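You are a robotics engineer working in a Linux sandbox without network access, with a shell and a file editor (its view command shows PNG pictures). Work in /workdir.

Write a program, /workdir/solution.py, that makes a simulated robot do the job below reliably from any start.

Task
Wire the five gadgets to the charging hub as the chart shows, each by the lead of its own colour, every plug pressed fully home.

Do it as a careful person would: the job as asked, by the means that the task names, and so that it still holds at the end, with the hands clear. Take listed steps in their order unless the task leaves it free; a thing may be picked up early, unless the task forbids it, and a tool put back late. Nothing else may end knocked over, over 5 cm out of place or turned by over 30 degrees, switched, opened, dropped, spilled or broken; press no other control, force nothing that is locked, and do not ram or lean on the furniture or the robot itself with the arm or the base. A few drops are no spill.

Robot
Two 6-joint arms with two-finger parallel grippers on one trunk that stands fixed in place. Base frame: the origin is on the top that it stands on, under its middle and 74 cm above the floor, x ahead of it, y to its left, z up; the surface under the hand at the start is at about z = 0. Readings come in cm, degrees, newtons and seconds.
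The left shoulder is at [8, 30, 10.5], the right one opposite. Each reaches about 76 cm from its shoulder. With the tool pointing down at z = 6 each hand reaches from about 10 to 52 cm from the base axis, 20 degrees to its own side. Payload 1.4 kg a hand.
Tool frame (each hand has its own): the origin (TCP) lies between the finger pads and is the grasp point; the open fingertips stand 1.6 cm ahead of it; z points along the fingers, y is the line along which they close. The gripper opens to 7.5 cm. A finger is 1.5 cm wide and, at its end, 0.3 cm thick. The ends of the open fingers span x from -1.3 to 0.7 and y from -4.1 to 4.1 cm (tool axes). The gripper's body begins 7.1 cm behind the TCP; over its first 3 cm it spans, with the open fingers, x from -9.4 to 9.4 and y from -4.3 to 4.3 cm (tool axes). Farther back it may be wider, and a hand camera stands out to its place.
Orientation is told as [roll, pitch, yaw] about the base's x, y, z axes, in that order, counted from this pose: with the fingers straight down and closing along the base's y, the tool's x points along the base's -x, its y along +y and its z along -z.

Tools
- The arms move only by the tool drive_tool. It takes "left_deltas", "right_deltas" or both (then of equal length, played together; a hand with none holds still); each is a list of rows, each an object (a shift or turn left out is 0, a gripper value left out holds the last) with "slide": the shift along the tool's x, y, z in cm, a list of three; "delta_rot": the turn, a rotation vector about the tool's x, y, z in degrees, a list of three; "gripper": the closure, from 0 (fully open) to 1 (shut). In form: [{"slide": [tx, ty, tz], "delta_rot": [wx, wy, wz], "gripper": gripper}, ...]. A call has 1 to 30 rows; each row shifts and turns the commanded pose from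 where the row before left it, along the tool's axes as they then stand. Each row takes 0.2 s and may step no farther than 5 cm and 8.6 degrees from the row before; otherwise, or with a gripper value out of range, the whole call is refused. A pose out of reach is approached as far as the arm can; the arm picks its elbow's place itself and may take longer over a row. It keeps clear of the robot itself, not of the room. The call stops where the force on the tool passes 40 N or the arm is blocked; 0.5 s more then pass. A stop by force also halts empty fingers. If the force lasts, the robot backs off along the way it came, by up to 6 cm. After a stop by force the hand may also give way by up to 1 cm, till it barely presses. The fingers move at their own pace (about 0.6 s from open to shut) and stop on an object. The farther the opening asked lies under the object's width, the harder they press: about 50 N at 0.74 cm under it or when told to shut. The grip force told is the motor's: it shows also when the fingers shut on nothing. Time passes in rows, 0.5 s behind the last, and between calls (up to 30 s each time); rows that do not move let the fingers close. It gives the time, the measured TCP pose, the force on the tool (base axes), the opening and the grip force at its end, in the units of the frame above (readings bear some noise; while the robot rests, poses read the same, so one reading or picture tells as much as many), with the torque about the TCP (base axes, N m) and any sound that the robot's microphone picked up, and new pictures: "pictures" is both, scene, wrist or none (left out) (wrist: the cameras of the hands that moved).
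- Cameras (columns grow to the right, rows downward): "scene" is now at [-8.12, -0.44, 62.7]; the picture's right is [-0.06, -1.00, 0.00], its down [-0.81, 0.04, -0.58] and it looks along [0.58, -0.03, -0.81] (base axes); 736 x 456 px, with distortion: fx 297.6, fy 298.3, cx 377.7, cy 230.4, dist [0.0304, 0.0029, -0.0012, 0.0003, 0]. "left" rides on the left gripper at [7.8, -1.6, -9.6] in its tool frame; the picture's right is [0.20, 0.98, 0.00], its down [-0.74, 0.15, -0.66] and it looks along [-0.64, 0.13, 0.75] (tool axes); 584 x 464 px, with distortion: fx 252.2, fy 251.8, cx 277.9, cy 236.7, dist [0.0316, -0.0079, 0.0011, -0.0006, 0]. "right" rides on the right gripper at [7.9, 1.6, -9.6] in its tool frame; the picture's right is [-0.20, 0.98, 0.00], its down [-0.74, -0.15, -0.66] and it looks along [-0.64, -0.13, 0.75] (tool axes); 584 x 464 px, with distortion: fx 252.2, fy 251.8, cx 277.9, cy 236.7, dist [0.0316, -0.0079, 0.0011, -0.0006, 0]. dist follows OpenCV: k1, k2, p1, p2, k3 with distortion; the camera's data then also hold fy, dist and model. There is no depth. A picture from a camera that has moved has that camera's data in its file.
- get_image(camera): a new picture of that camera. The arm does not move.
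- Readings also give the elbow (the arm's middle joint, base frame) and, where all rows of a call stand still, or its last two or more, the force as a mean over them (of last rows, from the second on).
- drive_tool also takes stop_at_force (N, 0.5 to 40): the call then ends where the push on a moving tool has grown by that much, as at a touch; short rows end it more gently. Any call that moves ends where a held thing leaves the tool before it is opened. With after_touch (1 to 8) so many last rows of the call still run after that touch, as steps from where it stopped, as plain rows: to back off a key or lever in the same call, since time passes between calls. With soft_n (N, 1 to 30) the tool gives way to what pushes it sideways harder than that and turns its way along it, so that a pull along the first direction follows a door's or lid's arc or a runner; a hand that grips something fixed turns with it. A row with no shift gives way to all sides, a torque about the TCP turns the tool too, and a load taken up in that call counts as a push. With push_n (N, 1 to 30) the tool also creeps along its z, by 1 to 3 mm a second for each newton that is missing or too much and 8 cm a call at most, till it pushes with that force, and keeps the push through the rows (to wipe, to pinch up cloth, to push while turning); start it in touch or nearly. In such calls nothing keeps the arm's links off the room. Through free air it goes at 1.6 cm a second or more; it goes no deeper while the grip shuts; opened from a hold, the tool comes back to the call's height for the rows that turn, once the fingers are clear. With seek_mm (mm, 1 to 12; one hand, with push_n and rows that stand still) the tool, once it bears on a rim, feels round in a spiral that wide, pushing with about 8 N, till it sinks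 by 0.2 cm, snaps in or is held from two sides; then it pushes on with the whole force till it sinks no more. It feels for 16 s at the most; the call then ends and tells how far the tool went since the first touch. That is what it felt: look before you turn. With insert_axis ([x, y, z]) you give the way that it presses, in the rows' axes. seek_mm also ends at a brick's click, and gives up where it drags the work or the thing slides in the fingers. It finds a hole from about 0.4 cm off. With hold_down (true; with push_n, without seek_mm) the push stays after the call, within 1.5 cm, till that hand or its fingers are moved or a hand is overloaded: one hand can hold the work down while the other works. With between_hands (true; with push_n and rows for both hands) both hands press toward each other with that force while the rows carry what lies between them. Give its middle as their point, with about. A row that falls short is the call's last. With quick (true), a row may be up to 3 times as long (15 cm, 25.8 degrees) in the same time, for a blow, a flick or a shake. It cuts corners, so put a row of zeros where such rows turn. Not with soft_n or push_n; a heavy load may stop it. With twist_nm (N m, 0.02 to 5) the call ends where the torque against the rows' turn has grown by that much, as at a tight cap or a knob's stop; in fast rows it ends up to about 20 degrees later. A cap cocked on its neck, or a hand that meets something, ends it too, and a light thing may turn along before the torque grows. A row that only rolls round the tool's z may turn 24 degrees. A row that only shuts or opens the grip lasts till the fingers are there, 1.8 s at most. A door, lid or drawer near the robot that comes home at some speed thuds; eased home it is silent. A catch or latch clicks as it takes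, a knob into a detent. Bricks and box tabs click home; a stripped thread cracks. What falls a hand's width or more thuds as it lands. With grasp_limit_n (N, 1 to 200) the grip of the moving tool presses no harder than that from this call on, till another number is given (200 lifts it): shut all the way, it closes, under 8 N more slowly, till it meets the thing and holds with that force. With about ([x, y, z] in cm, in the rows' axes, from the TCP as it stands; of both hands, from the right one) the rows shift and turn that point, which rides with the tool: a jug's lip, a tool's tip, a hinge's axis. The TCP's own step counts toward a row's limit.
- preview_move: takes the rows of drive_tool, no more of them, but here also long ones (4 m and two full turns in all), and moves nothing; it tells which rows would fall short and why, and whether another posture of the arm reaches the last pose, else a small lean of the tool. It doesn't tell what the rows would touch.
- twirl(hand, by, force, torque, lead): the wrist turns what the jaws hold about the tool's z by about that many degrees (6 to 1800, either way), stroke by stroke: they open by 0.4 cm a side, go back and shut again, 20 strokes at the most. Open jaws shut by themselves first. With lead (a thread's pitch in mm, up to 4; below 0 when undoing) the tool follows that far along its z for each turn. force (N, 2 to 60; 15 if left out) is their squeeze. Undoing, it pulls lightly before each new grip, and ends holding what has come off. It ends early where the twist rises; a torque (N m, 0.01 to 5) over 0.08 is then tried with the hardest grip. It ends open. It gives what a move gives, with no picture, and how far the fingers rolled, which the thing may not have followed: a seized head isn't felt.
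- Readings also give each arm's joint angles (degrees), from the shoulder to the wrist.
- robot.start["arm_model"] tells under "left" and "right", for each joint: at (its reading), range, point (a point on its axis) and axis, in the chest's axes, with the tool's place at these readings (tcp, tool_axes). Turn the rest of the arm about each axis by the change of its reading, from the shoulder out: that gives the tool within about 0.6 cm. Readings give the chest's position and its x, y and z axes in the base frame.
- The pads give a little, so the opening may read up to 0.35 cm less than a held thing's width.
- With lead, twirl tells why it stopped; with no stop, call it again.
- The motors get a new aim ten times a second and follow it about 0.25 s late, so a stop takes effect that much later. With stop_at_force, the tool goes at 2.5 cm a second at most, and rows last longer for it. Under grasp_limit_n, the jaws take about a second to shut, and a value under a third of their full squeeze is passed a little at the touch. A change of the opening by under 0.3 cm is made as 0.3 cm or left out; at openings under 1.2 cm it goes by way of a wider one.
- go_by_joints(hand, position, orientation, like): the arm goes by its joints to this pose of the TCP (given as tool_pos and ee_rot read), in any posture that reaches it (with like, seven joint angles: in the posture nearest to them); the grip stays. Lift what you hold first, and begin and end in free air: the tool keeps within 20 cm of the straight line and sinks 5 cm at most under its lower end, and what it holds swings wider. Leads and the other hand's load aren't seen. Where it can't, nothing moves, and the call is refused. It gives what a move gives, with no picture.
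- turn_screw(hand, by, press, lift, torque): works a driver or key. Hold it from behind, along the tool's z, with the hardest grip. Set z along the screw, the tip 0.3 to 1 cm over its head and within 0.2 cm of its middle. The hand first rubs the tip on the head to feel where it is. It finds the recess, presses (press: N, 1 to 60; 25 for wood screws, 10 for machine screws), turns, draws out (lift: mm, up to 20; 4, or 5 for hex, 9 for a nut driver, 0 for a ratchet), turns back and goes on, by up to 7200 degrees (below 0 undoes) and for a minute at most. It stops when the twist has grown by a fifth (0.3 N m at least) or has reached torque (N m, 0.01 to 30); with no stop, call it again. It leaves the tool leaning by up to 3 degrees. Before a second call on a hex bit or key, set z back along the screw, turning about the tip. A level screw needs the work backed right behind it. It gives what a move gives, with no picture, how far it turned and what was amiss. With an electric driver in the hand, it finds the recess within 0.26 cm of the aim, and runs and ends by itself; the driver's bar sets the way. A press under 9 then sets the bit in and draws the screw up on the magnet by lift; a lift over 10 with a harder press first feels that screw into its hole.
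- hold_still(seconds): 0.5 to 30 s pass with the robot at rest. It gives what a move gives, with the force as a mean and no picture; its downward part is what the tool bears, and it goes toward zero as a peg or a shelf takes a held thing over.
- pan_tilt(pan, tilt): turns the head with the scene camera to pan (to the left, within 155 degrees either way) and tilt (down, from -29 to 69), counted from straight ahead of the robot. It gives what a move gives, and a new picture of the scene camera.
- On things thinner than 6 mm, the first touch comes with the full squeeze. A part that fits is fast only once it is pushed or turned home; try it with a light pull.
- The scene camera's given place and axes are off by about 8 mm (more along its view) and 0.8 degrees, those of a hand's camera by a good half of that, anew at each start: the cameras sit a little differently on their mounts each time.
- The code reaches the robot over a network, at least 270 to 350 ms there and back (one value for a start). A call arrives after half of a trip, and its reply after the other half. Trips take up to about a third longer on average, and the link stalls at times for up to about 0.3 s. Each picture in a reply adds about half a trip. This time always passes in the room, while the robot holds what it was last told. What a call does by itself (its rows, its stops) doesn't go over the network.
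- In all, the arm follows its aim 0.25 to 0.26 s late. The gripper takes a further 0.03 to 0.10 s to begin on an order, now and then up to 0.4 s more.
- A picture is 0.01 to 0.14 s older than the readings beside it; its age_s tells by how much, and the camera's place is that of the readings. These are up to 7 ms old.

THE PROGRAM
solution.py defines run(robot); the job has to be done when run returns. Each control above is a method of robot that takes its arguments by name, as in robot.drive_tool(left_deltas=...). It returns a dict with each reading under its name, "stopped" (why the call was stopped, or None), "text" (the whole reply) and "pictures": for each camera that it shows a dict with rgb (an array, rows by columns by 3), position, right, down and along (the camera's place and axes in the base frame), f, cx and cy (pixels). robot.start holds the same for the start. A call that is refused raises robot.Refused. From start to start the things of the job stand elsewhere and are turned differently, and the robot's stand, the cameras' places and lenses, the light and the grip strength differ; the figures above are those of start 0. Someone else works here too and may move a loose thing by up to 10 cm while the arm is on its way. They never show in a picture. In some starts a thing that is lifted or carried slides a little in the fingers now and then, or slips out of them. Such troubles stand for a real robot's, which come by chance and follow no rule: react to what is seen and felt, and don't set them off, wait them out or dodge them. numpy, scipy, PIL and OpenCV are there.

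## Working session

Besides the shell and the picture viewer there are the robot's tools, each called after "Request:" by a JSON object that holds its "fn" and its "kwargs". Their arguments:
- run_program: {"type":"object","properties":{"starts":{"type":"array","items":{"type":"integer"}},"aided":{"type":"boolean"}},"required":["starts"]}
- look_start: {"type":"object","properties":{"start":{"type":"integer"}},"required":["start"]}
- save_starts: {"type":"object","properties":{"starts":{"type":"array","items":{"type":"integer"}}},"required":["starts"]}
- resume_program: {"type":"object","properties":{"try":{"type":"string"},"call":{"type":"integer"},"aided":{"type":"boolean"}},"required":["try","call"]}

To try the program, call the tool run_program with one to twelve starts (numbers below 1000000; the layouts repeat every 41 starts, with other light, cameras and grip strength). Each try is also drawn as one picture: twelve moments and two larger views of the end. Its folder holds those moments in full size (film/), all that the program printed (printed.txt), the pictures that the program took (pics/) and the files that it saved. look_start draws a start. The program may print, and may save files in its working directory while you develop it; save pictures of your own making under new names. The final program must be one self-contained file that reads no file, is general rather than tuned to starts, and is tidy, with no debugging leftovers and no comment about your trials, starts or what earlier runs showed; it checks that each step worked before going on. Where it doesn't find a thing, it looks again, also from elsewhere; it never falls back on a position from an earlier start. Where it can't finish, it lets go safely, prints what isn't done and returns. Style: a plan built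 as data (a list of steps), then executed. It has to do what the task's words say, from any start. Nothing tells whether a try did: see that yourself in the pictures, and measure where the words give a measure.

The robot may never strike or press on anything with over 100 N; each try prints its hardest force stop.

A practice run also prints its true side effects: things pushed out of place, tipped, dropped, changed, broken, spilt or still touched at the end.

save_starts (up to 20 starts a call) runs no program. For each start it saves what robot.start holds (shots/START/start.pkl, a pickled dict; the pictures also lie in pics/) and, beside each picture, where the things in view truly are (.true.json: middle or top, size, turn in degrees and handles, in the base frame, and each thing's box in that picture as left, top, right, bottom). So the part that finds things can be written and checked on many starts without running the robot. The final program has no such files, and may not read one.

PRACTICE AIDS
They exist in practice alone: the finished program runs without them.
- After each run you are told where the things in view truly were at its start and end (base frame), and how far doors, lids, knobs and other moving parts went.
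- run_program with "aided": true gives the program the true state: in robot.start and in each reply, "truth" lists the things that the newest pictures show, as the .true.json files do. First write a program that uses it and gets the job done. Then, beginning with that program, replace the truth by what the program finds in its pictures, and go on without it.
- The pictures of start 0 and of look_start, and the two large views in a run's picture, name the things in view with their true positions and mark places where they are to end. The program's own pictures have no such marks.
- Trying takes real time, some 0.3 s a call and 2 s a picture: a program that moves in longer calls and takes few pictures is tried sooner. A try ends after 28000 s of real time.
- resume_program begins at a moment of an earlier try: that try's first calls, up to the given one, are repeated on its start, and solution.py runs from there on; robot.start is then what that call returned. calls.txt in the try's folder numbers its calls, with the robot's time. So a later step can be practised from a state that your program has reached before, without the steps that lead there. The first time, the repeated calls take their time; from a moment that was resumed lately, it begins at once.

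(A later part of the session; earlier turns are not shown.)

```bash
cd /workdir && cat parts/p4_faces.py parts/p5_motion.py
```

```text
# ---------------------------------------------------------------- measuring finely

CELL = 0.07  # the size of a pixel in the map of a face


def stencil(text):
    if text == "box":
        return np.ones((40, 40), np.float32)
    image = Image.new("L", (1400, 120))
    if text == "dot":
        ImageDraw.Draw(image).ellipse((10, 10, 90, 90), 255)
    else:
        ImageDraw.Draw(image).text((10, 10), text, 255, ImageFont.load_default(80), stroke_width=2)
    return np.asarray(image.crop(image.getbbox()), np.float32) / 255


def face_steps(face, more_across=0.0, more_down=0.0):
    """The y of each column and the height of each row in the map of a face."""
    top = max(z + height / 2 for _, _, z, _, height, _ in face.marks) + 0.15
    bottom = min(z - height / 2 for _, _, z, _, height, _ in face.marks) - 0.25
    columns, rows = round((face.width / 2 - 0.45) / CELL) + round(more_across / CELL), round(more_down / CELL)
    return -CELL * np.arange(-columns, columns + 1), top - CELL * np.arange(-rows, round((top - bottom) / CELL) + rows)


@functools.cache
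def face_ink(face):
    ys, zs = face_steps(face)
    fine = np.zeros((5 * len(zs), 5 * len(ys)), np.float32)
    for text, y, z, width, height, ink in face.marks:
        left, top, columns, rows = np.round(np.array(
            [ys[0] + CELL / 2 - y - width / 2, zs[0] + CELL / 2 - z - height / 2, width, height]) * 5 / CELL).astype(int)
        patch = fine[top:top + rows, left:left + columns]
        patch += (ink - patch) * cv2.resize(stencil(text), (columns, rows), interpolation=cv2.INTER_AREA)
    return cv2.resize(fine, (len(ys), len(zs)), interpolation=cv2.INTER_AREA)


def face_match(view, hidden, face, pose, across, down):
    """How well the face fits the picture for each shift from this pose: rows downward, columns to the right."""
    origin = placed(np.array(face.origin), pose)
    grid = plane_grid(origin, along(pose[2] + 90), rz(pose[2]) @ face.up, *face_steps(face, across, down))
    grey = view.sample(grid, cv2.cvtColor(view.rgb, cv2.COLOR_RGB2GRAY))
    seen = view.sample(grid, (~hidden).astype(np.float32))
    if seen.max() > 0.5:
        grey[seen < 0.5] = np.median(grey[seen > 0.5])
    ground = cv2.medianBlur(grey, 51 if face is HUB_TOP else 31).astype(np.float32)
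    marks = np.clip((grey - ground) / (ground + 40), -0.45, 0.6) * seen
    pixel = np.linalg.norm(origin - view.position) / view.lens[0, 0]
    ink = cv2.GaussianBlur(face_ink(face), (0, 0), 0.8 * pixel / CELL)
    ink -= ink.mean()
    energy = cv2.matchTemplate(marks * marks, np.ones_like(ink), cv2.TM_CCORR) + 1e-3 * ink.size
    ink_seen = 0.85 * np.maximum(cv2.matchTemplate(seen, ink * ink, cv2.TM_CCORR), 0) + 0.15 * (ink * ink).sum()
    return cv2.matchTemplate(marks, ink, cv2.TM_CCORR) / np.sqrt(energy * ink_seen)


def peak(values):
    """How far from the middle of a row of cells it peaks."""
    k = np.clip(values.argmax(), 1, len(values) - 2)
    a, b, c = values[k - 1:k + 2]
    return CELL * (k + np.clip(0.5 * (a - c) / min(a - 2 * b + c, -1e-9), -1, 1) - (len(values) - 1) / 2)


def face_shift(looks, face, pose, across, down):
    """How far within its plane a face lies from its supposed place in some (view, hidden) looks, and how well it fits."""
    matches = np.array([face_match(*look, face, pose, across, down) for look in looks])
    total = (np.maximum(matches, 0) ** 2).sum(0)
    row, column = np.unravel_index(total.argmax(), total.shape)
    shift = -peak(total[row]) * along(90) - peak(total[:, column]) * np.array(face.up)
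    return rz(pose[2]) @ shift, matches[:, row, column].max()


def locate(view, hidden, body, pose):
    """The pose near this one at which a gadget's face best fits a picture from above, and how well it fits."""
    def fits(values):
        trial = np.array([*(pose + values[0] * along(pose[2]))[:2], pose[2] + values[1]])
        trial[:2] += body.depth / 2 * (along(trial[2]) - along(pose[2]))[:2]
        return trial, face_match(view, hidden, body.face, trial, 2.0, 0)[0]

    def score(values):
        return fits(values)[1].max()

    start = max(itertools.product(np.arange(-1.75, 1.8, 0.35), (0, -7, 7, -14, 14)), key=score)
    found, match = fits(best_fit(score, start, (0.2, 3), 40)[0])
    found[:2] -= peak(match) * along(found[2] + 90)[:2]
    return found, match.max()


def find_face(view, hidden, body, pose):
    """How far the face of the hub or a gadget lies from its supposed place in a picture from close by, and the fit."""
    def at_depth(depth):
        back = depth * along(pose[2])
        shift, fit = face_shift([(view, hidden)], body.face, pose + back, 1.4, 0.9)
        return back + shift, fit

    depths = np.arange(-1.2, 1.3, 0.3)
    fits = np.array([at_depth(depth)[1] for depth in depths])
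    return at_depth(peak(fits - 0.02 * depths ** 2) * 0.3 / CELL)


def find_held(view, shares, colour, shape, pose):
    """Corrects the place of a plug in the hand by the lower half of its handle's rear; also gives the fit.

    The top is no guide: seen at so flat an angle it mirrors the room.
    """
    place, axes = pose

    def solid(shift, margin=0.0):
        half, bottom = shape.width / 2 - 0.03 + margin, 0.03 - shape.height / 2 - margin
        return place + (np.r_[0, shift] + block(-shape.length, 0.7 - shape.length, 2 * half, bottom, 0.1)) @ axes.T

    own = shares[colour]
    level = max(np.percentile(own[covered(view, [solid(np.zeros(2), 0.2)])], 80), 0.25)
    outline = Outline(view, 2 * ramp(own, 0.25 * level, 0.75 * level).astype(np.float32) - 1)

    def score(shift):
        inner, outer = solid(shift), solid(shift, 0.25)
        return (2 * outline.total(inner) - outline.total(outer)) / area(view, outer) - 0.02 * ((shift / [0.3, 0.5]) ** 2).sum()

    shift, fit = max((best_fit(score, (0, z), (0.1, 0.1), 60) for z in (0, -0.4, 0.4)), key=lambda fit: fit[1])
    note("held", shift, round(fit, 2), round(level, 2))  #DEV
    return place + axes[:, 1:] @ shift, fit

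# ---------------------------------------------------------------- moving the arms

PARKED = np.array([0, -35, 70, 28, 0, 0.0])  # reared up, out of the head camera's way
READY = np.array([0, -20, 85, 70, 0, 0.0])
OPENING = 7.5
FRICTION = np.array([0.42, 0.6, 0.7, 0.62, 0.55, 0.52])  # the lead that a joint needs to move at all
LINK_RADII = (4.0, 4.8, 3.6, 4.0)
# The hand as balls (x, y, z, radius) in the tool's axes; a finger's y counts outward from its pad.
FINGER = np.array([(0.7, 0.1, 1.6, 0), (-1.3, 0.1, 1.6, 0), (-2.2, 0.4, -0.5, 0), (-3.6, 0.6, -2.6, 0), (-6, 0.8, -4.8, 0),
                   (0.7, 0, -1.5, 0), (0.7, 1.6, -1.7, 0), (0.7, 3.2, -5, 0), (-3, 3, -6, 0)])
PALM = np.array([(x, y, z, 0) for x in (-9.4, -6, -2.7, 0.6) for y in (-4.3, -1.5, 1.5, 4.3) for z in (-7.1, -10)]
                + [(-4.4, 0, -12, 3.3), (-4.4, 0, -15.5, 3.3), (3.5, 0, -12, 1.2)])
BALL = np.array([v / np.linalg.norm(v) for v in itertools.product((-1, 0, 1), repeat=3) if any(v)])
TRUNK = (0, 0, 0, 4.5, 4.5, 70)
ARM_BASES = [(x, 30 * side, 0, *size) for side in (1, -1) for x, *size in ((7, 6, 6, 15.5), (6, 5.3, 11.5, 6))]


@dataclass(frozen=True)
class Room:
    """What a moving arm has to keep clear of."""
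    boxes: tuple  # (x, y, heading, half depth, half width, height), standing on the table
    wall: float
    floor: float = 0.0
    load: tuple = ()  # balls in the tool's axes for what the hand holds

    @staticmethod
    def gaps(balls, boxes):
        boxes = np.array(boxes, float)
        offset = balls[:, None, :2] - boxes[:, :2]
        cosine, sine = np.cos(np.radians(boxes[:, 2])), np.sin(np.radians(boxes[:, 2]))
        beyond = np.stack([abs(offset[..., 0] * cosine + offset[..., 1] * sine) - boxes[:, 3],
                           abs(offset[..., 1] * cosine - offset[..., 0] * sine) - boxes[:, 4],
                           balls[:, None, 2] - boxes[:, 5]])
        return np.linalg.norm(np.maximum(beyond, 0), axis=0) + np.minimum(beyond.max(0), 0) - balls[:, 3:]

    def clearance(self, arm, q, opening):
        corners, axes = arm.model.links(q)
        hand = np.vstack([(FINGER + [0, opening / 2, 0, 0]) * [1, side, 1, 1] for side in (1, -1)]
                         + [PALM, [*arm.model.mount[0], 1.8], *self.load])
        hand[:, :3] = corners[-1] + (hand[:, :3] + TCP_FROM_WRIST) @ axes.T
        links = np.vstack([np.c_[np.linspace(a, b, count), np.full(count, radius)]
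                           for a, b, radius, count in zip(corners, corners[1:], LINK_RADII, (6, 2, 7, 3))])
        outward = np.cross(corners[-1] - corners[-2], along(q[0] + 90)) / WRIST
        balls = np.vstack([hand, links[3:], [*corners[-1] + 5.3 * outward, 3.8]])  # the last is the wrist's motor
        own_arm = np.linalg.norm(hand[:, None, :3] - links[:5, :3], axis=2) - hand[:, 3:] - links[:5, 3]
        body = min(self.gaps(balls, [TRUNK]).min(), self.gaps(hand, ARM_BASES).min(), own_arm.min()) - arm.shyness
        return min(self.gaps(balls, self.boxes).min(), body,
                   (self.wall - balls[:, 1] - balls[:, 3]).min(), (balls[:, 2] - balls[:, 3]).min() - self.floor)


def box_round(body, pose, grow=0.0):
    return (*pose, body.depth / 2 + grow, body.width / 2 + grow, body.height + grow)


def joint_line(start, goal, step=3.0):
    count = int(abs(goal - start).max() / step) + 1
    return [start + (goal - start) * k / count for k in range(1, count + 1)]


class Arm:
    """One arm.  Its soft joints trail the command, so it is told a learned lead beyond each goal."""

    def __init__(self, station, hand):
        self.station, self.hand = station, hand
        self.model = ArmModel(hand, station.reply)
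        self.told = self.q
        self.lead = {1: FRICTION.copy(), -1: -FRICTION}
        self.parked = False
        self.shyness = 0.0  # a further gap to the robot's body, which grows whenever the robot balks at a move
        self.rest_height = 0.0  # the height of the TCP at which what it holds stands on the table

    @property
    def q(self):
        return read_joints(self.station.reply, self.hand)

    @property
    def pose(self):
        return self.model.tool(self.q)

    @property
    def opening(self):
        return self.station.reply[self.hand + "_width"]

    @property
    def force(self):
        return np.array(self.station.reply[self.hand + "_wrist_force"])

    @property
    def middle_lead(self):
        return (self.lead[1] + self.lead[-1]) / 2

    def solids(self, q, opening):
        """Convex solids that cover the arm in a picture."""
        corners, axes = self.model.links(q)
        tcp = corners[-1] + axes @ TCP_FROM_WRIST
        hand = [(FINGER[:, :3] + [0, opening / 2, 0]) * [1, side, 1] for side in (1, -1)] + [block(-9.4, 0.9, 9.4, -10, -5.6)]
        return [tcp + part @ axes.T for part in hand] + [
            np.vstack([a + radius * BALL, b + radius * BALL])
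            for a, b, radius in zip([corners[0] * [1, 1, 0], *corners], [*corners, tcp - 13 * axes[:, 2]], (6, *LINK_RADII, 4))]

    def row(self, start, goal):
        """The row that leads from one joint command to another, and its size in cm."""
        (position, axes), (new_position, new_axes) = forward(self.hand, start), forward(self.hand, goal)
        slide, twist = axes.T @ (new_position - position), turn_vector(axes.T @ new_axes)
        return {"slide": slide.tolist(), "delta_rot": twist.tolist()}, max(np.linalg.norm(slide), np.linalg.norm(twist) / 1.72)

    def rows_through(self, commands, step):
        """Rows of at most this step (or, for 0, one a command) through these joint commands, and the command after each."""
        fine = [self.told]
        for command in commands:
            single = not step and self.row(fine[-1], command)[1] < 4.95
            fine += [command] if single else joint_line(fine[-1], command, 0.3 * min(step, 3) or 2.5)
        rows, last = [], fine[0]
        for q, ahead in zip(fine[1:], [*fine[2:], None]):
            if ahead is None or self.row(last, ahead)[1] > step:
                rows.append((self.row(last, q)[0], q))
                last = q
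        return rows

    def drive(self, commands, step=4.5, opening=None, still=0, look=False):
        """Plays joint commands."""
        rows = self.rows_through(commands, step)
        rows += [({}, rows[-1][1] if rows else self.told)] * max(still + look, not rows)
        if opening is not None:
            rows[0] = {**rows[0][0], "gripper": float(np.clip(1 - opening / OPENING, 0, 1))}, rows[0][1]
        while rows:
            batch, rows = rows[:30], rows[30:]
            reply = self.station.call("drive_tool", **{self.hand + "_deltas": [row for row, _ in batch]},
                                      pictures="wrist" if look and not rows else "none")
            self.told = batch[-1][1]
            note(self.hand[0], len(batch), np.round(self.pose[0], 2), np.round(self.told - self.q, 1), self.force, self.opening)  #DEV
            if reply["stopped"] or "as far as the arm can" in reply["text"]:
                for arm in self.station.arms:
                    arm.told = arm.q
                self.shyness += 0.8 * ("meet the robot's body" in reply["text"] and self.shyness < 2)
                raise Trouble(f"the {self.hand} arm stopped: {reply['stopped'] or 'it fell short'}")

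    def grip(self, opening):
        self.drive([], opening=opening)
        self.rest_height = self.pose[0][2]

    def look(self):
        """What the hand's camera shows now, and the pixels that the hand itself hides."""
        pictures = self.station.reply.get("pictures") or {}
        if self.hand not in pictures:
            pictures = self.station.robot.get_image(camera=self.hand)["pictures"]
        view = View(pictures[self.hand], self.model.camera(self.q))
        return view, covered(view, self.solids(self.q, self.opening)[:3], 3)

    def follow(self, path, push=None, **options):
        """Goes along a path of joint readings, with the lead that each joint's way of moving needs.

        The push is a force that the tool is to exert meanwhile, and the point of the tool where it acts.
        """
        commands, last, way = [], self.q, np.zeros(6)
        for q in path:
            way = np.where(abs(q - last) > 0.06, np.sign(q - last), way)
            last = np.where(abs(q - last) > 0.06, q, last)
            commands.append(q + self.lead[1] * (1 + way) / 2 + self.lead[-1] * (1 - way) / 2
                            + (self.model.lead_for_force(q, *push) if push else 0))
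        self.drive(commands, **options)
        if not push:
            surprise = np.clip(path[-1] - self.q, -0.6, 0.6)
            for sign in (1, -1):
                self.lead[sign] = np.clip(self.lead[sign] + surprise * np.where(way == sign, 0.7, 0.3), -2.5, 2.5)

    def exerted(self, direction, point):
        """The force along a direction that the joints' lag behind their command stands for."""
        unit = self.model.lead_for_force(self.q, direction, point)
        return (self.told - self.q - self.middle_lead) @ unit / (unit @ unit)

    def straight(self, goal, start=None, step=1.0):
        """The joint path of a straight move to a pose, or None if it leaves the arm's reach."""
        start = start or self.pose
        twist = turn_vector(start[1].T @ goal[1])
        count = int(max(np.linalg.norm(goal[0] - start[0]), np.linalg.norm(twist) / 3) / step) + 1
        path = [self.model.joints(start[0] + (goal[0] - start[0]) * k / count, start[1] @ turn(twist * k / count))
                for k in range(1, count + 1)]
        return None if any(q is None for q in path) else path

    def move(self, position, axes=None, **options):
        path = self.straight((position, self.pose[1] if axes is None else axes))
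        if path is None:
            raise Trouble(f"the {self.hand} arm cannot reach that far")
        self.follow(path, **options)

    def settle(self, position, axes, within=0.08, **options):
        """Moves to a pose and corrects what the friction leaves."""
        for _ in range(3):
            self.move(position, axes, **options)
            if np.linalg.norm(self.pose[0] - position) < within:
                break

    def is_clear(self, path, room, margin, opening=None):
        opening = self.opening if opening is None else opening
        return path is not None and all(room.clearance(self, q, opening) > margin for q in path[::-1])

    def route(self, start, goal, room, opening):
        """A joint path that keeps clear of the room: direct, by way of raised poses, or by a detour."""
        margin = min(1.5, *(room.clearance(self, q, opening) - 0.2 for q in (start, goal)))

        def raised(q):
            position, axes = self.model.tool(q)
            lifts = [self.model.joints(position + rise * UP, axes) for rise in (14, 8, 4)]
            return [[]] + [[lift] for lift in lifts if lift is not None][:1] + [[np.r_[q[0], READY[1:]]]]

        chance = np.random.default_rng(0)
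        detours = ([chance.uniform([-70, -35, 60, 30, -30, -60], [70, 20, 120, 80, 30, 60])] for _ in range(60))
        for stops in itertools.chain((a + b for a in raised(start) for b in raised(goal)), detours):
            stops = [start, *stops, goal]
            path = [q for a, b in zip(stops, stops[1:]) for q in joint_line(a, b)]
            if self.is_clear(path, room, margin, opening):
                return path
        raise Trouble(f"the {self.hand} arm has no free way")

    def level_route(self, start, goal, room, opening, rises):
        """A path of straight moves that keeps what the hand holds level and low, or None."""
        ends = [self.model.joints(*pose) for pose in (start, goal)]
        if any(q is None for q in ends):
            return None
        margin = min(0.6, *(room.clearance(self, q, opening) - 0.15 for q in ends))
        asides = [np.array([x, y, 0.0]) for x, y in ((0, 0), (-4, 0), (-9, 0), (-15, 0), (7, 0), (0, 7), (0, -7))]
        ways = [[start, (start[0] + a + rise * UP, start[1]), (goal[0] + b + rise * UP, goal[1]), goal]
                for rise in rises for a in asides for b in asides[:4]]
        for stops in sorted(ways, key=lambda way: sum(np.linalg.norm(b[0] - a[0]) for a, b in zip(way, way[1:]))):
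            legs = [self.straight(b, a) for a, b in zip(stops, stops[1:])]
            if all(self.is_clear(leg, room, margin, opening) for leg in legs):
                return sum(legs, [])
        return None

    def reaches(self, poses, room, margin, opening):
        joints = [self.model.joints(*pose) for pose in poses]
        return all(q is not None for q in joints) and self.is_clear(joints, room, margin, opening)

    def travel(self, goal, room, opening=None, **options):
        """Goes to these joint readings through free air."""
        self.station.other(self).park(room)
        if self.parked:
            self.parked = False
            self.drive([READY])
        self.follow(self.route(self.q, goal, room, max(self.opening, opening or 0)), opening=opening, **options)

    def let_go(self, room):
        position, axes = self.pose
        if self.station.reply[self.hand + "_gripper_force"] > 5:
            with contextlib.suppress(Trouble):
                self.move(position * [1, 1, 0] + self.rest_height * UP, axes, step=1.0)
        self.grip(min(self.opening + 1.6, OPENING))
        position, axes = self.pose
        margin = min(0, room.clearance(self, self.q, self.opening)) - 0.1
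        for shift in (7 * UP, -9 * axes[:, 2], 2 * UP - 6 * along(0)):
            path = self.straight((position + shift, axes))
            if self.is_clear(path, room, margin):
                with contextlib.suppress(Trouble):
                    return self.follow(path, step=2.0)

    def fold(self):
        """Goes from near READY to PARKED.  The move by joints leaves the command exactly known again."""
        position, axes = forward(self.hand, READY)
        orientation = Rotation.from_matrix(axes @ DOWN).as_euler("xyz", degrees=True)
        self.station.call("go_by_joints", hand=self.hand, position=position.tolist(), orientation=orientation.tolist())
        self.told = READY
        self.drive([PARKED])
        self.parked = True

    def park(self, room):
        if not self.parked:
            self.drive(self.route(self.q, READY, room, self.opening))
            self.fold()
```

```bash
cd /workdir && cat parts/p6_station.py parts/p7_gadgets.py
```

```text
# ---------------------------------------------------------------- the robot and what it knows

# Calibration poses: (swing from the hub's bearing, reach, height, heading against the swing, tilt).
TOUR = [(0, 26, 27, 0, 30), (-25, 32, 23, 35, 28), (0, 38, 23, 0, 22), (20, 33, 23, -35, 28), (10, 26, 20, -15, 35),
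        (18, 24, 11, -45, 38), (0, 23, 9, 0, 42), (0, 23, 14, 0, 12), (-22, 24, 11, 45, 38), (-12, 28, 21, -15, 35),
        (8, 30, 31, 15, 48)]


class Station:
    def __init__(self, robot):
        self.robot, self.reply = robot, robot.start
        self.arms = [Arm(self, hand) for hand in SIDE]
        self.head = HeadModel()
        self.snaps, self.pops = 0, 0  # how often a plug was heard to go home and to come loose
        self.hub, self.wall, self.ports = None, None, None
        self.gadgets = {}  # colour -> pose
        self.measured = set()  # the gadgets whose pose was read off their lettering
        self.plugged = []  # (colour, end), where the end is "hub" or "gadget"
        self.identified = []  # (colour, end, place) of plugs that the fingers have told apart
        self.loose = {}  # colour -> end -> pose of the plugs that lie on the table
        self.scene = None

    def call(self, name, **arguments):
        try:
            self.reply = getattr(self.robot, name)(**arguments)
        except self.robot.Refused as refusal:
            raise Trouble(f"the robot refused {name}: {refusal}") from refusal
        heard = " ".join(re.findall(r"heard: (.*)", self.reply["text"]))
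        self.snaps, self.pops = self.snaps + heard.count("snap"), self.pops + heard.count("pop")
        return self.reply

    def other(self, arm):
        return self.arms[arm is self.arms[0]]

    def room(self, without=(), grow=0.0, **options):
        """The obstacles as they stand now, but for the gadgets of these colours."""
        rail = rail_x(self.hub)
        boxes = [box_round(HUB, self.hub, grow),
                 (rail + 0.5, self.hub[1], 0, 0.5 + grow, 50, RAIL_HEIGHT + grow),
                 (rail + 29, self.hub[1], 0, 5, 150, 100)]
        boxes += [(rail + front + 10, self.hub[1] - 4, 0, 10 + grow, 23 + grow, top) for front, top in ((4, 14), (9, 24), (14, 42))]
        boxes += [box_round(GADGETS[colour], pose, grow) for colour, pose in self.gadgets.items() if colour not in without]
        return Room(tuple(boxes), self.wall - grow, **options)

    def head_view(self, pan, tilt):
        picture = self.call("pan_tilt", pan=float(pan), tilt=float(tilt))["pictures"]["scene"]
        return View(picture, self.head.camera(picture))

    def pan_to_hub(self):
        return bearing([self.hub[0] - 4, self.hub[1] - 4])

    def fold_arms(self):
        """Lifts both hands straight out from between the things and parks them."""
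        for arm in self.arms:
            arm.drive([arm.q + [0, -20, 5, 0, 0, 0], READY])
            arm.fold()

    def find_hub(self):
        for pan in (self.reply["head pan, tilt"][0], 15, 45, -15):
            view = self.head_view(pan, 55)
            shares = colour_shares(view, view.on_level(view.lens[:2, 2], 0)[0], 30)
            self.hub = find_body(view, evidence(shares, "dark"), HUB, (35, 60), (-25, 65))
            if self.hub is not None:
                self.wall = find_wall(view, shares, self.hub)
                return
        raise Trouble("the hub is nowhere to be seen")

    def read_chart(self):
        for swing, tilt in ((0, 30), (-12, 22), (12, 35)):
            view = self.head_view(self.pan_to_hub() + swing, tilt)
            self.ports = read_chart(view, colour_shares(view, self.hub, 30), self.hub)
            if self.ports:
                return
        raise Trouble("the chart cannot be read")

    def look_round(self, swing=0, tilt=55):
        """A head view, the pixels that the robot hides in it, and its colours."""
        view = self.head_view(self.pan_to_hub() + swing, tilt)
        robot = [drum(4.5, 0, 25), *(solid for arm in self.arms for solid in arm.solids(arm.q, arm.opening))]
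        return view, covered(view, robot, 1), colour_shares(view, self.hub - [15, 0, 0], 25)

    def survey(self):
        """Parks the arms and finds the gadgets with the head camera."""
        for arm in self.arms:
            arm.park(self.room())
        snap(self)  #DEV
        for swing, tilt in ((0, 55), (-20, 48), (20, 48)):
            self.scene = view, hidden, shares = self.look_round(swing, tilt)
            found = {colour: find_gadget(view, shares, colour, self.hub) for colour in GADGETS}
            if all(pose is not None for pose in found.values()):
                break
        self.gadgets.update({colour: pose for colour, pose in found.items() if pose is not None})
        if len(self.gadgets) < len(GADGETS):
            raise Trouble("a gadget is nowhere to be seen")
        self.measured = set()
        for colour, pose in self.gadgets.items():
            nearer = [placed(solid, place) for other, place in self.gadgets.items() if place[0] < pose[0] - 4
                      for solid in GADGETS[other].solids]
            pose, fit = locate(view, hidden | covered(view, nearer), GADGETS[colour], pose)
            note("  gadget", colour, pose, round(fit, 2), self.gadgets[colour] - pose)  #DEV
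            if fit > 0.45:
                self.gadgets[colour] = pose
                self.measured.add(colour)

    def calibrate(self):
        """Shows each hand's camera the scene from many postures and fits the arms' errors to the pictures."""
        self.survey()
        room = self.room(grow=2.5, floor=2.5)
        pictures = [self.head_view(self.pan_to_hub() + swing, tilt).picture for swing, tilt in ((-20, 57), (0, 35), (15, 55))]
        shots = [(self.head, picture, picture) for picture in pictures]
        for arm in self.arms:
            toward = np.clip(bearing(self.hub - arm_base(arm.hand)), -48, 48)
            for swing, reach, height, heading, tilt in TOUR:
                place = arm_base(arm.hand) * [1, 1, 0] + reach * along(toward + swing)
                goals = [arm.model.joints(place + (height + rise) * UP, aim(toward + swing + heading, tilt))
                         for rise in (0, 5, 10)]
                goals = [q for q in goals if q is not None and room.clearance(arm, q, OPENING) > 1.5]
                if goals:
                    arm.travel(goals[0], room, look=True)
                    shots.append((arm.model, arm.q, arm.look()[0].picture))
            arm.park(room)
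        agreeing = calibrate(shots)
        note("calibrated", agreeing, *(m.errors for m in (self.head, *(a.model for a in self.arms))))  #DEV
        for arm in self.arms:
            if sum(count > 40 for count, shot in zip(agreeing, shots) if shot[0] is arm.model) < 5:
                raise Trouble(f"too few pictures of the {arm.hand} hand agree")
        views = [View(picture, model.camera(at)) for model, at, picture in shots]
        looks = [(view, np.zeros(view.rgb.shape[:2], bool)) for view in views if view.position[2] > 22]
        shift, fit = face_shift(looks, HUB_TOP, self.hub, 6, 4)
        note("hub", self.hub + shift, shift, fit)  #DEV
        if fit < 0.25:
            raise Trouble("the hub's lettering cannot be made out")
        self.hub, self.wall = self.hub + shift, self.wall + shift[1]

    def let_go(self):
        """Sets down whatever a hand holds and lifts the hand clear."""
        for arm in self.arms:
            if not arm.parked and self.hub is not None:
                with contextlib.suppress(Trouble):
                    arm.let_go(self.room(floor=-5))

    def socket(self, colour, end):
        """The body that takes this end of a lead, its pose, and the socket's place."""
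        if end == "hub":
            body, pose, offset = HUB, self.hub, PORT_OFFSETS[self.ports[colour]]
        else:
            body, pose, offset = GADGETS[colour], self.gadgets[colour], 0
        return body, pose, placed(np.array([-body.depth / 2, offset, SOCKET_HEIGHT]), pose)


# ---------------------------------------------------------------- standing the gadgets against the rail

# From the hub outward on either side: each gadget, and how far from the hub's middle it may stand.
ROWS = {1: (("blue", 20.0), ("red", 30.5)), -1: (("white", 21.0), ("yellow", 30.5), ("green", 40.5))}
# How each may be taken: the thickness between the fingers, the height of the TCP, the hand's headings and its tilts.
FROM_ABOVE = (90, -90), (0, 15, 30, 42)
FROM_ROUND = (0, 15, -15, 30, -30, 45, -45, 60, -60, 75, -75, 90, -90), (65,)
HOLDS = {"red": [(6.0, 6.4, *FROM_ABOVE)],
         "white": [(6.5, 8.9, *FROM_ABOVE)],
         "blue": [(5.5, 12.9, (0,), (65, 50)), (0.7, 13.3, *FROM_ABOVE)],  # its handle, by the ends or by the sides
         "yellow": [(6.2, 7.4, *FROM_ROUND)],
         "green": [(6.6, 7.4, *FROM_ROUND)]}
FARTHEST_SOCKET = 73.0  # to the side
LIFT = 1.8
PUSH_TILT = 45
FINGER_FRONT = np.array([-1.3, 0, 1.6])
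FINGER_HEEL = np.array([0.7, 0, 1.6])


def face_middle(body, pose):
    return placed(np.array([-body.depth / 2, 0, 0]), pose)


def squared_y(body, pose):
    """Where a gadget comes to stand when a push on its face has turned it square."""
    return 0.7 * face_middle(body, pose)[1] + 0.3 * pose[1]


def slots(station):
    """A place at the rail for each gadget: within reach of its lead and of an arm, and as near as can be to where it stands."""
    places = {}
    for side, row in ROWS.items():
        edge = HUB.width / 2 + HUB_TAB
        too_far = max(side * station.hub[1] + row[-1][1] - FARTHEST_SOCKET, 0)
        for colour, farthest in row:
            body = GADGETS[colour]
            out = side * (squared_y(body, station.gadgets[colour]) - station.hub[1])
            out = max(min(out, farthest - too_far), edge + 0.7 + body.width / 2)
            places[colour] = np.array([rail_x(station.hub) - body.depth / 2, station.hub[1] + side * out, 0])
            edge = out + body.width / 2
    return places


def stands_at(pose, slot, leeway=1.0):
    return (abs(pose - slot) < leeway * np.array([0.5, 0.8, 2.5])).all()


def outline_points(body, pose, heights=(0, 5.8)):
    corners = body_hull(body, pose)[[0, 2, 6, 4]]
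    return np.vstack([np.linspace(a, b, 5, endpoint=False) + z * UP
                      for a, b in zip(corners, np.roll(corners, -1, 0)) for z in heights])


def room_for(station, colour, pose):
    """The gap that a gadget would have to the other gadgets and the hub at this pose."""
    points = outline_points(GADGETS[colour], pose)
    room = station.room(without=[colour])
    return room.gaps(np.c_[points, np.zeros(len(points))], room.boxes[:1] + room.boxes[2:]).min()


def tool_at(pose, hold, rise=0.0):
    """The tool's pose for a hold, which is given in the frame of a thing at this pose."""
    return placed(hold[0], pose) + rise * UP, rz(pose[2]) @ hold[1]


def drawn_back(pose, by):
    return pose[0] - by * pose[1][:, 2], pose[1]


def gadget_holds(colour):
    for thickness, height, headings, tilts in HOLDS[colour]:
        for tilt, heading in itertools.product(tilts, headings):
            yield (height * UP - (0.008 if colour == "blue" else 0.015) * tilt * along(heading), aim(heading, tilt)), thickness


def way_out(arm, pose, room, opening):
    """The nearest pose, back from a grip and maybe with the wrist eased, at which the open hand is clear of the room."""
    for by, ease in itertools.product((5, 7, 9, 11), (0, 10, 20)):
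        place, axes = drawn_back(pose, by)
        clear = place, turn(-ease * along(bearing(place - arm_base(arm.hand)) + 90)) @ axes
        if arm.reaches([clear], room, 0.8, opening):
            return clear
    return None


def plan_carry(station, colour, goal):
    """How a gadget can be carried to a goal: the arm, the hold, its thickness, the first and last pose and the path.  Or None."""
    pose, body, room = station.gadgets[colour], GADGETS[colour], station.room(without=[colour])
    for (hold, thickness), arm in itertools.product(gadget_holds(colour), station.arms):
        opening = min(OPENING, thickness + 3)
        if not arm.reaches([drawn_back(tool_at(place, hold), by) for place in (pose, goal) for by in (0, 3)], room, 0.3, opening):
            continue
        ends = [way_out(arm, tool_at(place, hold), replace(room, boxes=(*room.boxes, box_round(body, place))), opening)
                for place in (pose, goal)]
        if all(ends):
            points = (outline_points(body, (0, 0, 0), (0, 5.8, min(body.height, 12))) - hold[0]) @ hold[1]
            loaded = replace(room, load=tuple(np.c_[points, np.zeros(len(points))]))
            path = arm.level_route(tool_at(pose, hold, LIFT), tool_at(goal, hold, LIFT), loaded, thickness, (0, RAIL_HEIGHT))
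            if path:
                return arm, hold, thickness, *ends, path
    return None


def check_gadget(arm, colour, pose):
    """Makes sure with the hand's camera that a gadget still stands there; gives its place as seen."""
    view, hidden = arm.look()
    values = evidence(colour_shares(view, pose, 20), colour) * ~hidden
    outline, solids = Outline(view, values), GADGETS[colour].solids
    if colour == "white" and view.position[2] > 14:  # in the shade, a white side takes on the table's colour
        solids = [np.maximum(solid, [-np.inf, -np.inf, solid[:, 2].max() - 0.5]) for solid in solids]
    seen = (covered(view, [placed(solid, pose) for solid in solids]) & ~hidden).sum() + 1
    place, share = best_fit(lambda p: sum(outline.total(placed(solid, (*p, pose[2]))) for solid in solids) / seen
                            - 0.05 * distance(p, pose) ** 2, pose[:2], (0.7, 0.7))
    note("check_gadget", colour, place - pose[:2], round(share, 2), seen)  #DEV
    if seen > 500 and (share < 0.25 or distance(place, pose) > 1.8):
        raise Trouble(f"the {GADGETS[colour].name} is no longer where it was")
    return np.array([*place, pose[2]])


def carry_gadget(station, colour, goal, arm, hold, thickness, before, after, path):
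    pose, opening = station.gadgets[colour], min(OPENING, thickness + 3)
    taken = tool_at(pose, hold)
    arm.travel(arm.model.joints(*before), station.room(), opening=opening, look=True)
    seen = check_gadget(arm, colour, pose)
    if colour not in station.measured:
        across = taken[1][:, 1]
        taken = taken[0] + across * ((seen - pose) @ across), taken[1]
    arm.settle(*drawn_back(taken, 3), within=0.15, step=1.5)
    arm.move(*taken, step=1.0)
    arm.grip(0)
    note("gadget width", arm.opening, arm.pose[0] - taken[0])  #DEV
    if abs(arm.opening - thickness) > 0.6:
        raise Trouble(f"the {GADGETS[colour].name} was missed")
    middle = (5 * UP - hold[0]) @ hold[1]
    weight = 3.0
    for _ in range(3):
        arm.move(taken[0] + LIFT * UP, taken[1], push=(weight * UP, middle), step=1.0)
        weight = np.clip(arm.exerted(UP, middle), 0, 14)
        note("weight", weight, arm.pose[0] - taken[0])  #DEV
    arm.follow(path, push=(weight * UP, middle), step=1.5)
    if arm.opening < thickness - 0.6:
        raise Trouble(f"the {GADGETS[colour].name} has slipped")
    put = tool_at(goal, hold)
    arm.move(*put, push=(0 * UP, middle), step=0.6)
    arm.grip(opening)
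    station.gadgets[colour] = goal
    arm.move(*drawn_back(put, 3), step=1.5)
    arm.move(*after, step=2.0)


def pushing_pose(x, y, rise=0.0):
    """The tool's pose with the front of its fingertips at this place."""
    axes = aim(0, PUSH_TILT)
    return np.array([x, y, 2.7 + rise]) - axes @ FINGER_FRONT, axes


def plan_push(station, colour, slot):
    """An arm that can push a gadget straight back into its slot, and the place to begin at, or None."""
    pose, body = station.gadgets[colour], GADGETS[colour]
    if abs(squared_y(body, pose) - slot[1]) > 0.4 or abs(pose[2]) > 18 or pose[0] > slot[0] + 1:
        return None
    if min(room_for(station, colour, place) for place in np.linspace(pose, slot, 6)) < -0.3:
        return None
    start = np.array([body_hull(body, pose)[:, 0].min() - 2, face_middle(body, pose)[1]])
    poses = [pushing_pose(*start - [1, 0], 5), *(pushing_pose(*place) for place in np.linspace(start, face_middle(body, slot)[:2], 4))]
    for arm in sorted(station.arms, key=lambda arm: distance(arm_base(arm.hand), slot)):
        if arm.reaches(poses, station.room(without=[colour]), 0.1, 4.5):
            return arm, start
    return None


def push_gadget(station, colour, slot, arm, start):
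    """Pushes a gadget with two fingertips till its back lies flat against the rail."""
    body = GADGETS[colour]
    x, y, _ = face_middle(body, slot)
    arm.travel(arm.model.joints(*pushing_pose(*start - [1, 0], 5)), station.room(), opening=min(body.width - 2.8, 6.5), look=True)
    check_gadget(arm, colour, station.gadgets[colour])
    arm.move(*pushing_pose(*start))
    arm.move(*pushing_pose(x, y), push=(0 * UP, FINGER_FRONT), step=0.7)
    arm.move(*pushing_pose(x, y), push=(9 * along(0), FINGER_FRONT), step=0.5, still=1)
    note("pushed", arm.pose[0] - pushing_pose(x, y)[0], arm.exerted(along(0), FINGER_FRONT))  #DEV
    station.gadgets[colour] = slot
    arm.follow(arm.straight(pushing_pose(x - 4, y, 1)) + [arm.model.joints(*pushing_pose(x - 5, y, 4))])


def astray(station, places):
    return [colour for colour, place in places.items()
            if (colour, "gadget") not in station.plugged and not stands_at(station.gadgets[colour], place)]


def next_push(station, places):
    """A gadget that can be pushed into its slot, the slot and the plan.  Or None."""
    for colour in astray(station, places):
        plan = plan_push(station, colour, places[colour])
        if plan:
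            return colour, places[colour], *plan
    return None


def next_carry(station, places):
    """A gadget that can be set down before its slot, the nearer the better, that goal and the plan.  Or None."""
    for gap, colour in itertools.product((1.0, 4.0, 11.0, 15.0), astray(station, places)):
        pose, goal = station.gadgets[colour], places[colour] - [gap, 0, 0]
        in_line = abs(squared_y(GADGETS[colour], pose) - goal[1]) < 0.4 and abs(pose[2]) < 4
        if room_for(station, colour, goal) > 0.2 and not (in_line and goal[0] - 5 < pose[0] < places[colour][0] + 1):
            plan = plan_carry(station, colour, goal)
            if plan:
                return colour, goal, *plan
    return None


def stand_gadgets(station):
    """Stands every gadget square against the rail, so that the rail takes the push of its plug."""
    clearings, moves = 0, dict.fromkeys(GADGETS, 0)
    while max(moves.values()) < 5:
        survey_plugs(station)
        places = slots(station)
        note("slots", places)  #DEV
        if not astray(station, places):
            return
        if next_push(station, places) is None:
            carry = next_carry(station, places)
            if carry is None:
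                break
            colour, goal = carry[:2]
            if clearings < 4 and clear_way(station, [box_round(GADGETS[colour], place) for place in (goal, places[colour])]):
                clearings += 1
                continue
            note("CARRY", colour, station.gadgets[colour], goal, carry[2].hand, carry[3][1][:, 2])  #DEV
            carry_gadget(station, *carry)
            moves[colour] += 1
        while push := next_push(station, places):
            note("PUSH", push[0], station.gadgets[push[0]], push[1], push[2].hand)  #DEV
            push_gadget(station, *push)
            moves[push[0]] += 1
    raise Trouble("the gadgets do not stand against the rail")
```

```bash
cd /workdir && sed -n 1,300p parts/p8_plugs.py
```

```text
# ---------------------------------------------------------------- plugging in

ENDS = ("hub", "gadget")
PLUG_TILT = 42
HOVER = 6.5
CARRY = 3.5
STAND_OFF = 6.5
LOOK_RISE = 5.5  # from this far above its socket, the face shows below the fingers
BY_HANDLE = 1.35  # how far behind the front of its handle a plug is taken
FIRM_TILT = 55  # a flatter hand presses harder for the same load on the wrist
FEEL = 2.5
CROWDED = 0.35
WRIST_LAG = 27.0  # the robot takes an arm for blocked when a joint lags much more than this
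SEARCH = ((0, 0), (0, 0), (0, -0.3), (0, 0.3), (0.3, 0), (-0.3, 0), (0, -0.6), (0, 0.6), (0, 0))


def other_end(end):
    return ENDS[end == ENDS[0]]


def plug_shape(colour, end):
    return PLUGS["wide" if end == "hub" else GADGETS[colour].socket]


def plug_hold(heading=0, tilt=PLUG_TILT, lean=0, back=BY_HANDLE):
    """The tool's pose in a lying plug's frame, with the fingertips on the table on either side of it."""
    axes = rx(lean) @ aim(heading, tilt)
    return -back * along(0) - 0.75 * along(heading) + 0.012 * abs(lean) * UP - axes @ FINGER_HEEL, axes


def plugs_in(station):
    return [station.socket(*plug)[2] + block(-4.0, 0, 2.0, -0.7, 0.7) for plug in station.plugged]


def fixed_solids(station, colour=None):
    """The hub, the gadgets and the plugs that are in.  Feet before which a plug of this colour shows are left out."""
    things = [("white", HUB, station.hub), *((name, GADGETS[name], pose) for name, pose in station.gadgets.items())]
    return [np.maximum(body_hull(body, pose), [-np.inf, -np.inf, 1.6 if colour and name in unlike(colour) else 0])
            for name, body, pose in things] + plugs_in(station)


def free_plugs(station, colour, scene):
    """The poses of a lead's loose plugs in a head view, by their ends."""
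    view, hidden, shares = scene
    ends = [end for end in ENDS if (colour, end) not in station.plugged]
    if not ends:
        return {}
    found = find_plugs(view, shares, colour, plug_shape(colour, ends[-1]), hidden | covered(view, fixed_solids(station, colour), 1),
                       (0, rail_x(station.hub)), (station.hub[1] - 52, station.wall), 0.2, 5)
    note("  plugs", colour, [(s.pose.round(1).tolist(), round(float(s.quality), 2), round(float(s.breadth), 2)) for s in found])  #DEV
    found = [sighting for sighting in found if sighting.quality > 0.35][:len(ends)]
    found.sort(key=lambda sighting: -sighting.breadth)
    if len(found) < len(ends):
        ends = ends[::-1] if found and found[0].breadth < 1.5 else ends
    for known_colour, known_end, place in station.identified:
        for sighting, end in zip(found, ends):
            if known_colour == colour and distance(sighting.pose, place) < 1.5 and end != known_end:
                ends = ends[::-1]
                break
    return {end: sighting.pose for end, sighting in zip(ends, found)}


def unlike(colour):
    """The colours that cannot be taken for this one: the rim of a blue thing on wood looks white."""
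    return set(TINTS) - ({"blue", "white"} if colour in ("blue", "white") else {colour})


def clutter(station, colour, poses):
    """How much of other things, or of the robot, shows round a plug of this colour at each of these poses."""
    view, hidden, shares = station.scene
    things = np.max([hidden.astype(np.float32), *(shares[name + " cord"] for name in TINTS if name != colour)], 0)
    beside = np.array([(x, y, 0.3) for x in np.arange(-3.6, 1, 0.6) for y in np.arange(-1.8, 1.9, 0.6)])
    return ramp(view.sample(np.array([placed(beside, pose) for pose in poses]), things, outside=1).max(-1), 0.3, 0.7)


def crowding(station, colour, pose, back=BY_HANDLE, breadth=2.0):
    """How much lies where the fingers would come down to take a plug or a cord this far behind a pose."""
    view, _, shares = station.scene
    things = covered(view, fixed_solids(station), 1)

    def most(colours, ys):
        grid = plane_grid(placed(np.array([-back, 0, 0.3]), pose), along(pose[2]), along(pose[2] + 90),
                          np.linspace(-1.0, 0.8, 7), np.r_[ys, -ys])
        return np.sort(view.sample(grid, np.max([shares[name] for name in colours], 0) * ~things), None)[-2]

    return max(0.6 * most([name + " cord" for name in unlike(colour)], np.linspace(0, breadth / 2 + 0.7, 6)),
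               most(TINTS, breadth / 2 + np.array([0.65, 0.85])))


def trace_lead(station, colour, start):
    """Follows a lead through the head view from a pose on it for as long as it shows.  Gives a pose for every cm."""
    view, hidden, shares = station.scene
    cord = shares[colour + " cord"] * ~(hidden | covered(view, fixed_solids(station, colour), 1))
    turns = np.array([kink + bend * np.arange(14) / 4 for kink in range(-24, 25, 6) for bend in range(-18, 19, 6)])
    arcs = np.cumsum([[along(angle) / 4 for angle in row] for row in turns], 1) + 0.2 * UP
    trace = [start]
    while len(trace) < 1.4 * GADGETS[colour].lead:
        scores = view.sample(placed(arcs, trace[-1]), cord).mean(1) - 0.002 * abs(turns).mean(1)
        best = scores.argmax()
        if scores[best] < 0.35:
            break
        trace.append(np.r_[placed(arcs[best, 3], trace[-1])[:2], trace[-1][2] + turns[best, 4]])
    return np.array(trace)


def lead_from(station, colour, end):
    """The course of a lead from one of its plugs, lying or plugged in."""
    if (colour, end) not in station.plugged:
        pose = station.loose[colour][end]
        return trace_lead(station, colour, pose - 3.2 * along(pose[2]) + [0, 0, 180])
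    _, pose, socket = station.socket(colour, end)
    view = station.scene[0]
    rear = view.on_level(view.project(socket - 3.6 * along(pose[2])), 0.2)[0]
    return trace_lead(station, colour, np.r_[rear[:2], pose[2] + 180])


def facing(socket, heading, held, gap, across=0.0, rise=0.0):
    """The tool's pose that holds the front of a plug's handle this far before a socket."""
    axes = rz(heading) @ held[1].T
    return socket + rz(heading) @ [-gap, across, rise] - axes @ held[0], axes


def held_as_planned(shape, tilt=PLUG_TILT):
    place, axes = plug_hold(0, tilt)
    return (shape.height / 2 * UP - place) @ axes, axes.T


def viewpoint(socket, heading, held):
    """A pose before a socket with the plug's nose down, so that the hand's camera sees it against the table."""
    return facing(socket, heading, (held[0], held[1] @ ry(-18)), STAND_OFF, 0, 0.5)


def can_take(arm, pose, hold, room, slack=0):
    return arm.reaches([tool_at(pose + [0, 0, twist], hold, rise) for twist in {-slack, slack} for rise in (0, HOVER)],
                       room, 0.2, 3.0)


def arms_for_socket(station, colour, end):
    _, pose, socket = station.socket(colour, end)
    held = held_as_planned(plug_shape(colour, end))
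    poses = [facing(socket, pose[2], held, gap, 0, rise) for gap, rise in ((0.5, 0), (STAND_OFF, 0), (STAND_OFF, LOOK_RISE))]
    return [arm for arm in sorted(station.arms, key=lambda arm: distance(arm_base(arm.hand), socket))
            if arm.reaches(poses + [viewpoint(socket, pose[2], held)], station.room(), -0.3, 2.0)]


def look_closely(station, arm, colour, shape, pose):
    """Checks with the hand's camera that a plug still lies there, and gives its pose more exactly."""
    view, hidden = arm.look()
    middle = placed(np.array([-BY_HANDLE, 0, 0]), pose)
    shares = colour_shares(view, middle, 14)
    found = find_plugs(view, shares, colour, shape, hidden | covered(view, fixed_solids(station, colour)),
                       (middle[0] - 4.5, middle[0] + 4.5), (middle[1] - 4.5, middle[1] + 4.5), 0.1, 3)
    note("close look", pose, [(np.round(s.pose - pose, 2).tolist(), round(float(s.quality), 2), round(float(s.breadth), 2)) for s in found])  #DEV
    for sighting in found:
        if sighting.quality > 0.3 and distance(sighting.middle, middle) < 1.5 and abs(wrap(sighting.pose[2] - pose[2])) < 25:
            # The hand's slanting view is sure across its line of sight; along it, the head's steep one is better.
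            sight_line = along(bearing(middle - view.position))
            return sighting.pose - 0.75 * np.clip((sighting.pose - pose) @ sight_line, -0.8, 0.8) * sight_line
    handle = covered(view, [placed(plug_solids(shape)[0], pose)]) & ~hidden
    note("  colour there", handle.sum(), shares[colour][handle].mean() if handle.any() else None)  #DEV
    if handle.sum() > 50 and shares[colour][handle].mean() < 0.2:
        raise Trouble(f"the {colour} plug is no longer where it was")
    return pose


def pinch(arm, pose, hold, width):
    """Sets the fingertips on the table on either side of something so wide and shuts them."""
    arm.settle(*tool_at(pose, hold, 1.6), within=0.12, step=2.0)
    arm.move(*tool_at(pose, hold, -0.25), push=(0 * UP, FINGER_HEEL), step=0.7)
    if abs(hold[1][2, 1]) > 0.05:  # a leaning hand stands on one finger and has to sink as it closes
        arm.move(*tool_at(pose, hold, -0.6), push=(0 * UP, FINGER_HEEL), opening=width + 0.4, still=3)
    note("down", arm.pose[0] - tool_at(pose, hold)[0], arm.force)  #DEV
    arm.grip(0)
    note("width", arm.opening, width)  #DEV


def take_plug(station, arm, colour, end, pose, hold):
    """Looks at a lying plug from close by and grips it."""
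    shape = plug_shape(colour, end)
    arm.travel(arm.model.joints(*tool_at(pose, hold, HOVER)), station.room(), opening=shape.width + 1.5, look=True)
    pinch(arm, look_closely(station, arm, colour, shape, pose), hold, shape.width)
    if arm.opening < 0.6:
        raise Trouble(f"the fingers missed the {colour} plug")


def holds_flat(station, arm, colour, end, pose):
    """Whether the fingers have closed on the two edges of this plug's handle.  They also tell the two ends apart."""
    other = other_end(end)
    misfit = {name: abs(arm.opening + 0.1 - plug_shape(colour, name).width) for name in ENDS}
    if misfit[other] < 0.12 and (colour, other) not in station.plugged:
        station.identified.append((colour, other, pose))
        raise Trouble(f"this is the {colour} plug for the {other}")
    return misfit[end] < 0.2


def grips(station, pose, back, leans):
    """The arms and holds with which a plug or a cord can be taken, the handiest first."""
    room = station.room(floor=-5)
    for lean, tilt, heading, arm in itertools.product(leans, (PLUG_TILT, 20, 0), (0, 180), station.arms):
        hold = plug_hold(heading, tilt, lean, back)
        if can_take(arm, pose, hold, room, 3):
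            yield arm, hold


def relay_goals(station, colour, end, pose):
    """Poses on the way to its socket at which a plug may be laid down, the best first."""
    socket, other = station.socket(colour, end)[2], other_end(end)
    goals = np.array(list(itertools.product(np.arange(station.hub[0] - 12, 11, -3), pose[1] + np.arange(-36, 37, 3),
                                            np.arange(-75, 76, 15))))
    cost = (0.6 * np.hypot(*(goals - pose).T[:2]) + 0.6 * np.hypot(*(goals - socket).T[:2]) + 0.08 * abs(goals[:, 2])
            + 0.04 * abs(wrap(goals[:, 2] - pose[2])) + 30 * clutter(station, colour, goals))
    if (colour, other) in station.plugged:
        cost += 3 * np.maximum(np.hypot(*(goals - station.socket(colour, other)[2]).T[:2]) - 0.75 * GADGETS[colour].lead, 0)
    elif other in station.loose[colour]:
        cost += 4 * np.maximum(6 - np.hypot(*(goals - station.loose[colour][other]).T[:2]), 0)
    return goals[np.argsort(cost)]


def plan_relay(station, colour, end, pose, holds):
    """A way to lay a plug where an arm that reaches its socket can take it from behind, or None."""
    room, takers = station.room(floor=-5), arms_for_socket(station, colour, end)
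    for goal in relay_goals(station, colour, end, pose)[:1500] if holds else ():
        sprung = goal + [0, 0, 0.3 * wrap(pose[2] - goal[2])]  # the springy lead turns its plug part of the way back
        behind = goal - 5 * along(goal[2])
        if any(can_take(arm, sprung, plug_hold(), room, 18) for arm in takers):
            for arm, hold in holds:
                if can_take(arm, goal, hold, room) and can_take(arm, behind, hold, room):
                    if arm.level_route(tool_at(pose, hold, CARRY), tool_at(behind, hold, 2), room, 2.0, (0,)):
                        return arm, hold, behind, goal
    return None


def carry_plug(station, arm, goal):
    position, axes = arm.pose
    lifted = position + max(CARRY + 1.7 - position[2], 0) * UP, axes
    path = arm.level_route(lifted, goal, station.room(), arm.opening, (0, 4))
    if path is None:
        raise Trouble(f"the {arm.hand} arm has no low way for the plug")
    arm.follow((arm.straight(lifted) or []) + path, step=2.5, look=True)


def lay_down(station, colour, end, arm, hold, behind, goal):
    """Carries a gripped plug to its goal, coming from behind so that the lead lies straight."""
    carry_plug(station, arm, tool_at(behind, hold, 2))
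    arm.move(*tool_at(goal, hold, 1.2), step=1.5)
    arm.move(*tool_at(goal, hold, 0.1), step=1.0)
    arm.grip(plug_shape(colour, end).width + 1.5)
    arm.move(*tool_at(goal, hold, HOVER), step=2.0)


def relay(station, colour, end, pose, leans):
    """Lays a plug down anew, clear of other things and pointing toward the sockets.  Gives False if no arm can."""
    plan = plan_relay(station, colour, end, pose, list(itertools.islice(grips(station, pose, BY_HANDLE, leans), 8)))
    if plan:
        note("RELAY", colour, end, pose, plan[3], plan[0].hand, plan[1][0], plan[1][1][:, 2])  #DEV
        take_plug(station, plan[0], colour, end, pose, plan[1])
        lay_down(station, colour, end, *plan)
    return bool(plan)


def pulls(station, colour, end, pose, spot):
    """Shifts of a spot on the cord that would bring the plug at this pose into the open, the best first."""
    shifts = np.array([length * along(heading) for length in (6, 10, 14) for heading in range(0, 360, 20)])
    if (colour, other_end(end)) in station.plugged:
        anchor = station.socket(colour, other_end(end))[2]
        slack = max(0.8 * GADGETS[colour].lead - distance(spot, pose), distance(spot, anchor))
        shifts = shifts[np.hypot(*(spot + shifts - anchor).T[:2]) < slack]
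    places = pose + shifts
    cost = (np.maximum(abs(places[:, 0] - station.hub[0] + 18) - 4, 0) + 0.25 * abs(places[:, 1] - station.socket(colour, end)[2][1])
            + 1.5 * np.maximum(shifts @ along(spot[2]) + 3, 0) + 10 * clutter(station, colour, places))
    return shifts[np.argsort(cost)][:8]


def draw_cord(station, colour, end, pose, cord):
    """Draws the part of a lead at this pose into the open by one of these spots on its cord.  Gives False if no arm can."""
    room = station.room(floor=-5)
    for spot in (spot for spot in cord if crowding(station, colour, spot, 0, 0.6) < CROWDED):
        holds = list(grips(station, spot, 0, (0,)))[::-1]
        for shift, (arm, hold) in itertools.product(pulls(station, colour, end, pose, spot) if holds else (), holds):
            path = arm.straight(tool_at(spot + shift, hold, 1.2), tool_at(spot, hold, 1.2))
            if arm.is_clear(path, room, 0.2, 1.0) and can_take(arm, spot + shift, hold, room):
                note("TUG", colour, end, pose, spot, shift, arm.hand, hold[1][:, 2])  #DEV
                arm.travel(arm.model.joints(*tool_at(spot, hold, HOVER)), station.room(), opening=2.0)
                pinch(arm, spot, hold, 0.4)
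                arm.follow(path + arm.straight(tool_at(spot + shift, hold, 0.2), tool_at(spot + shift, hold, 1.2)), step=1.0)
                arm.grip(2.0)
                arm.move(*tool_at(spot + shift, hold, HOVER), step=2.0)
                return True
    return False


def tug(station, colour, end):
    """Draws a plug that cannot be seen or gripped into the open by its cord.  Gives False if no arm can."""
    other = other_end(end)
    if end in station.loose[colour]:
        return draw_cord(station, colour, end, station.loose[colour][end], (lead_from(station, colour, end) + [0, 0, 180])[2:22])
    if other in station.loose[colour] or (colour, other) in station.plugged:
        cord = lead_from(station, colour, other)[:5:-1]
```

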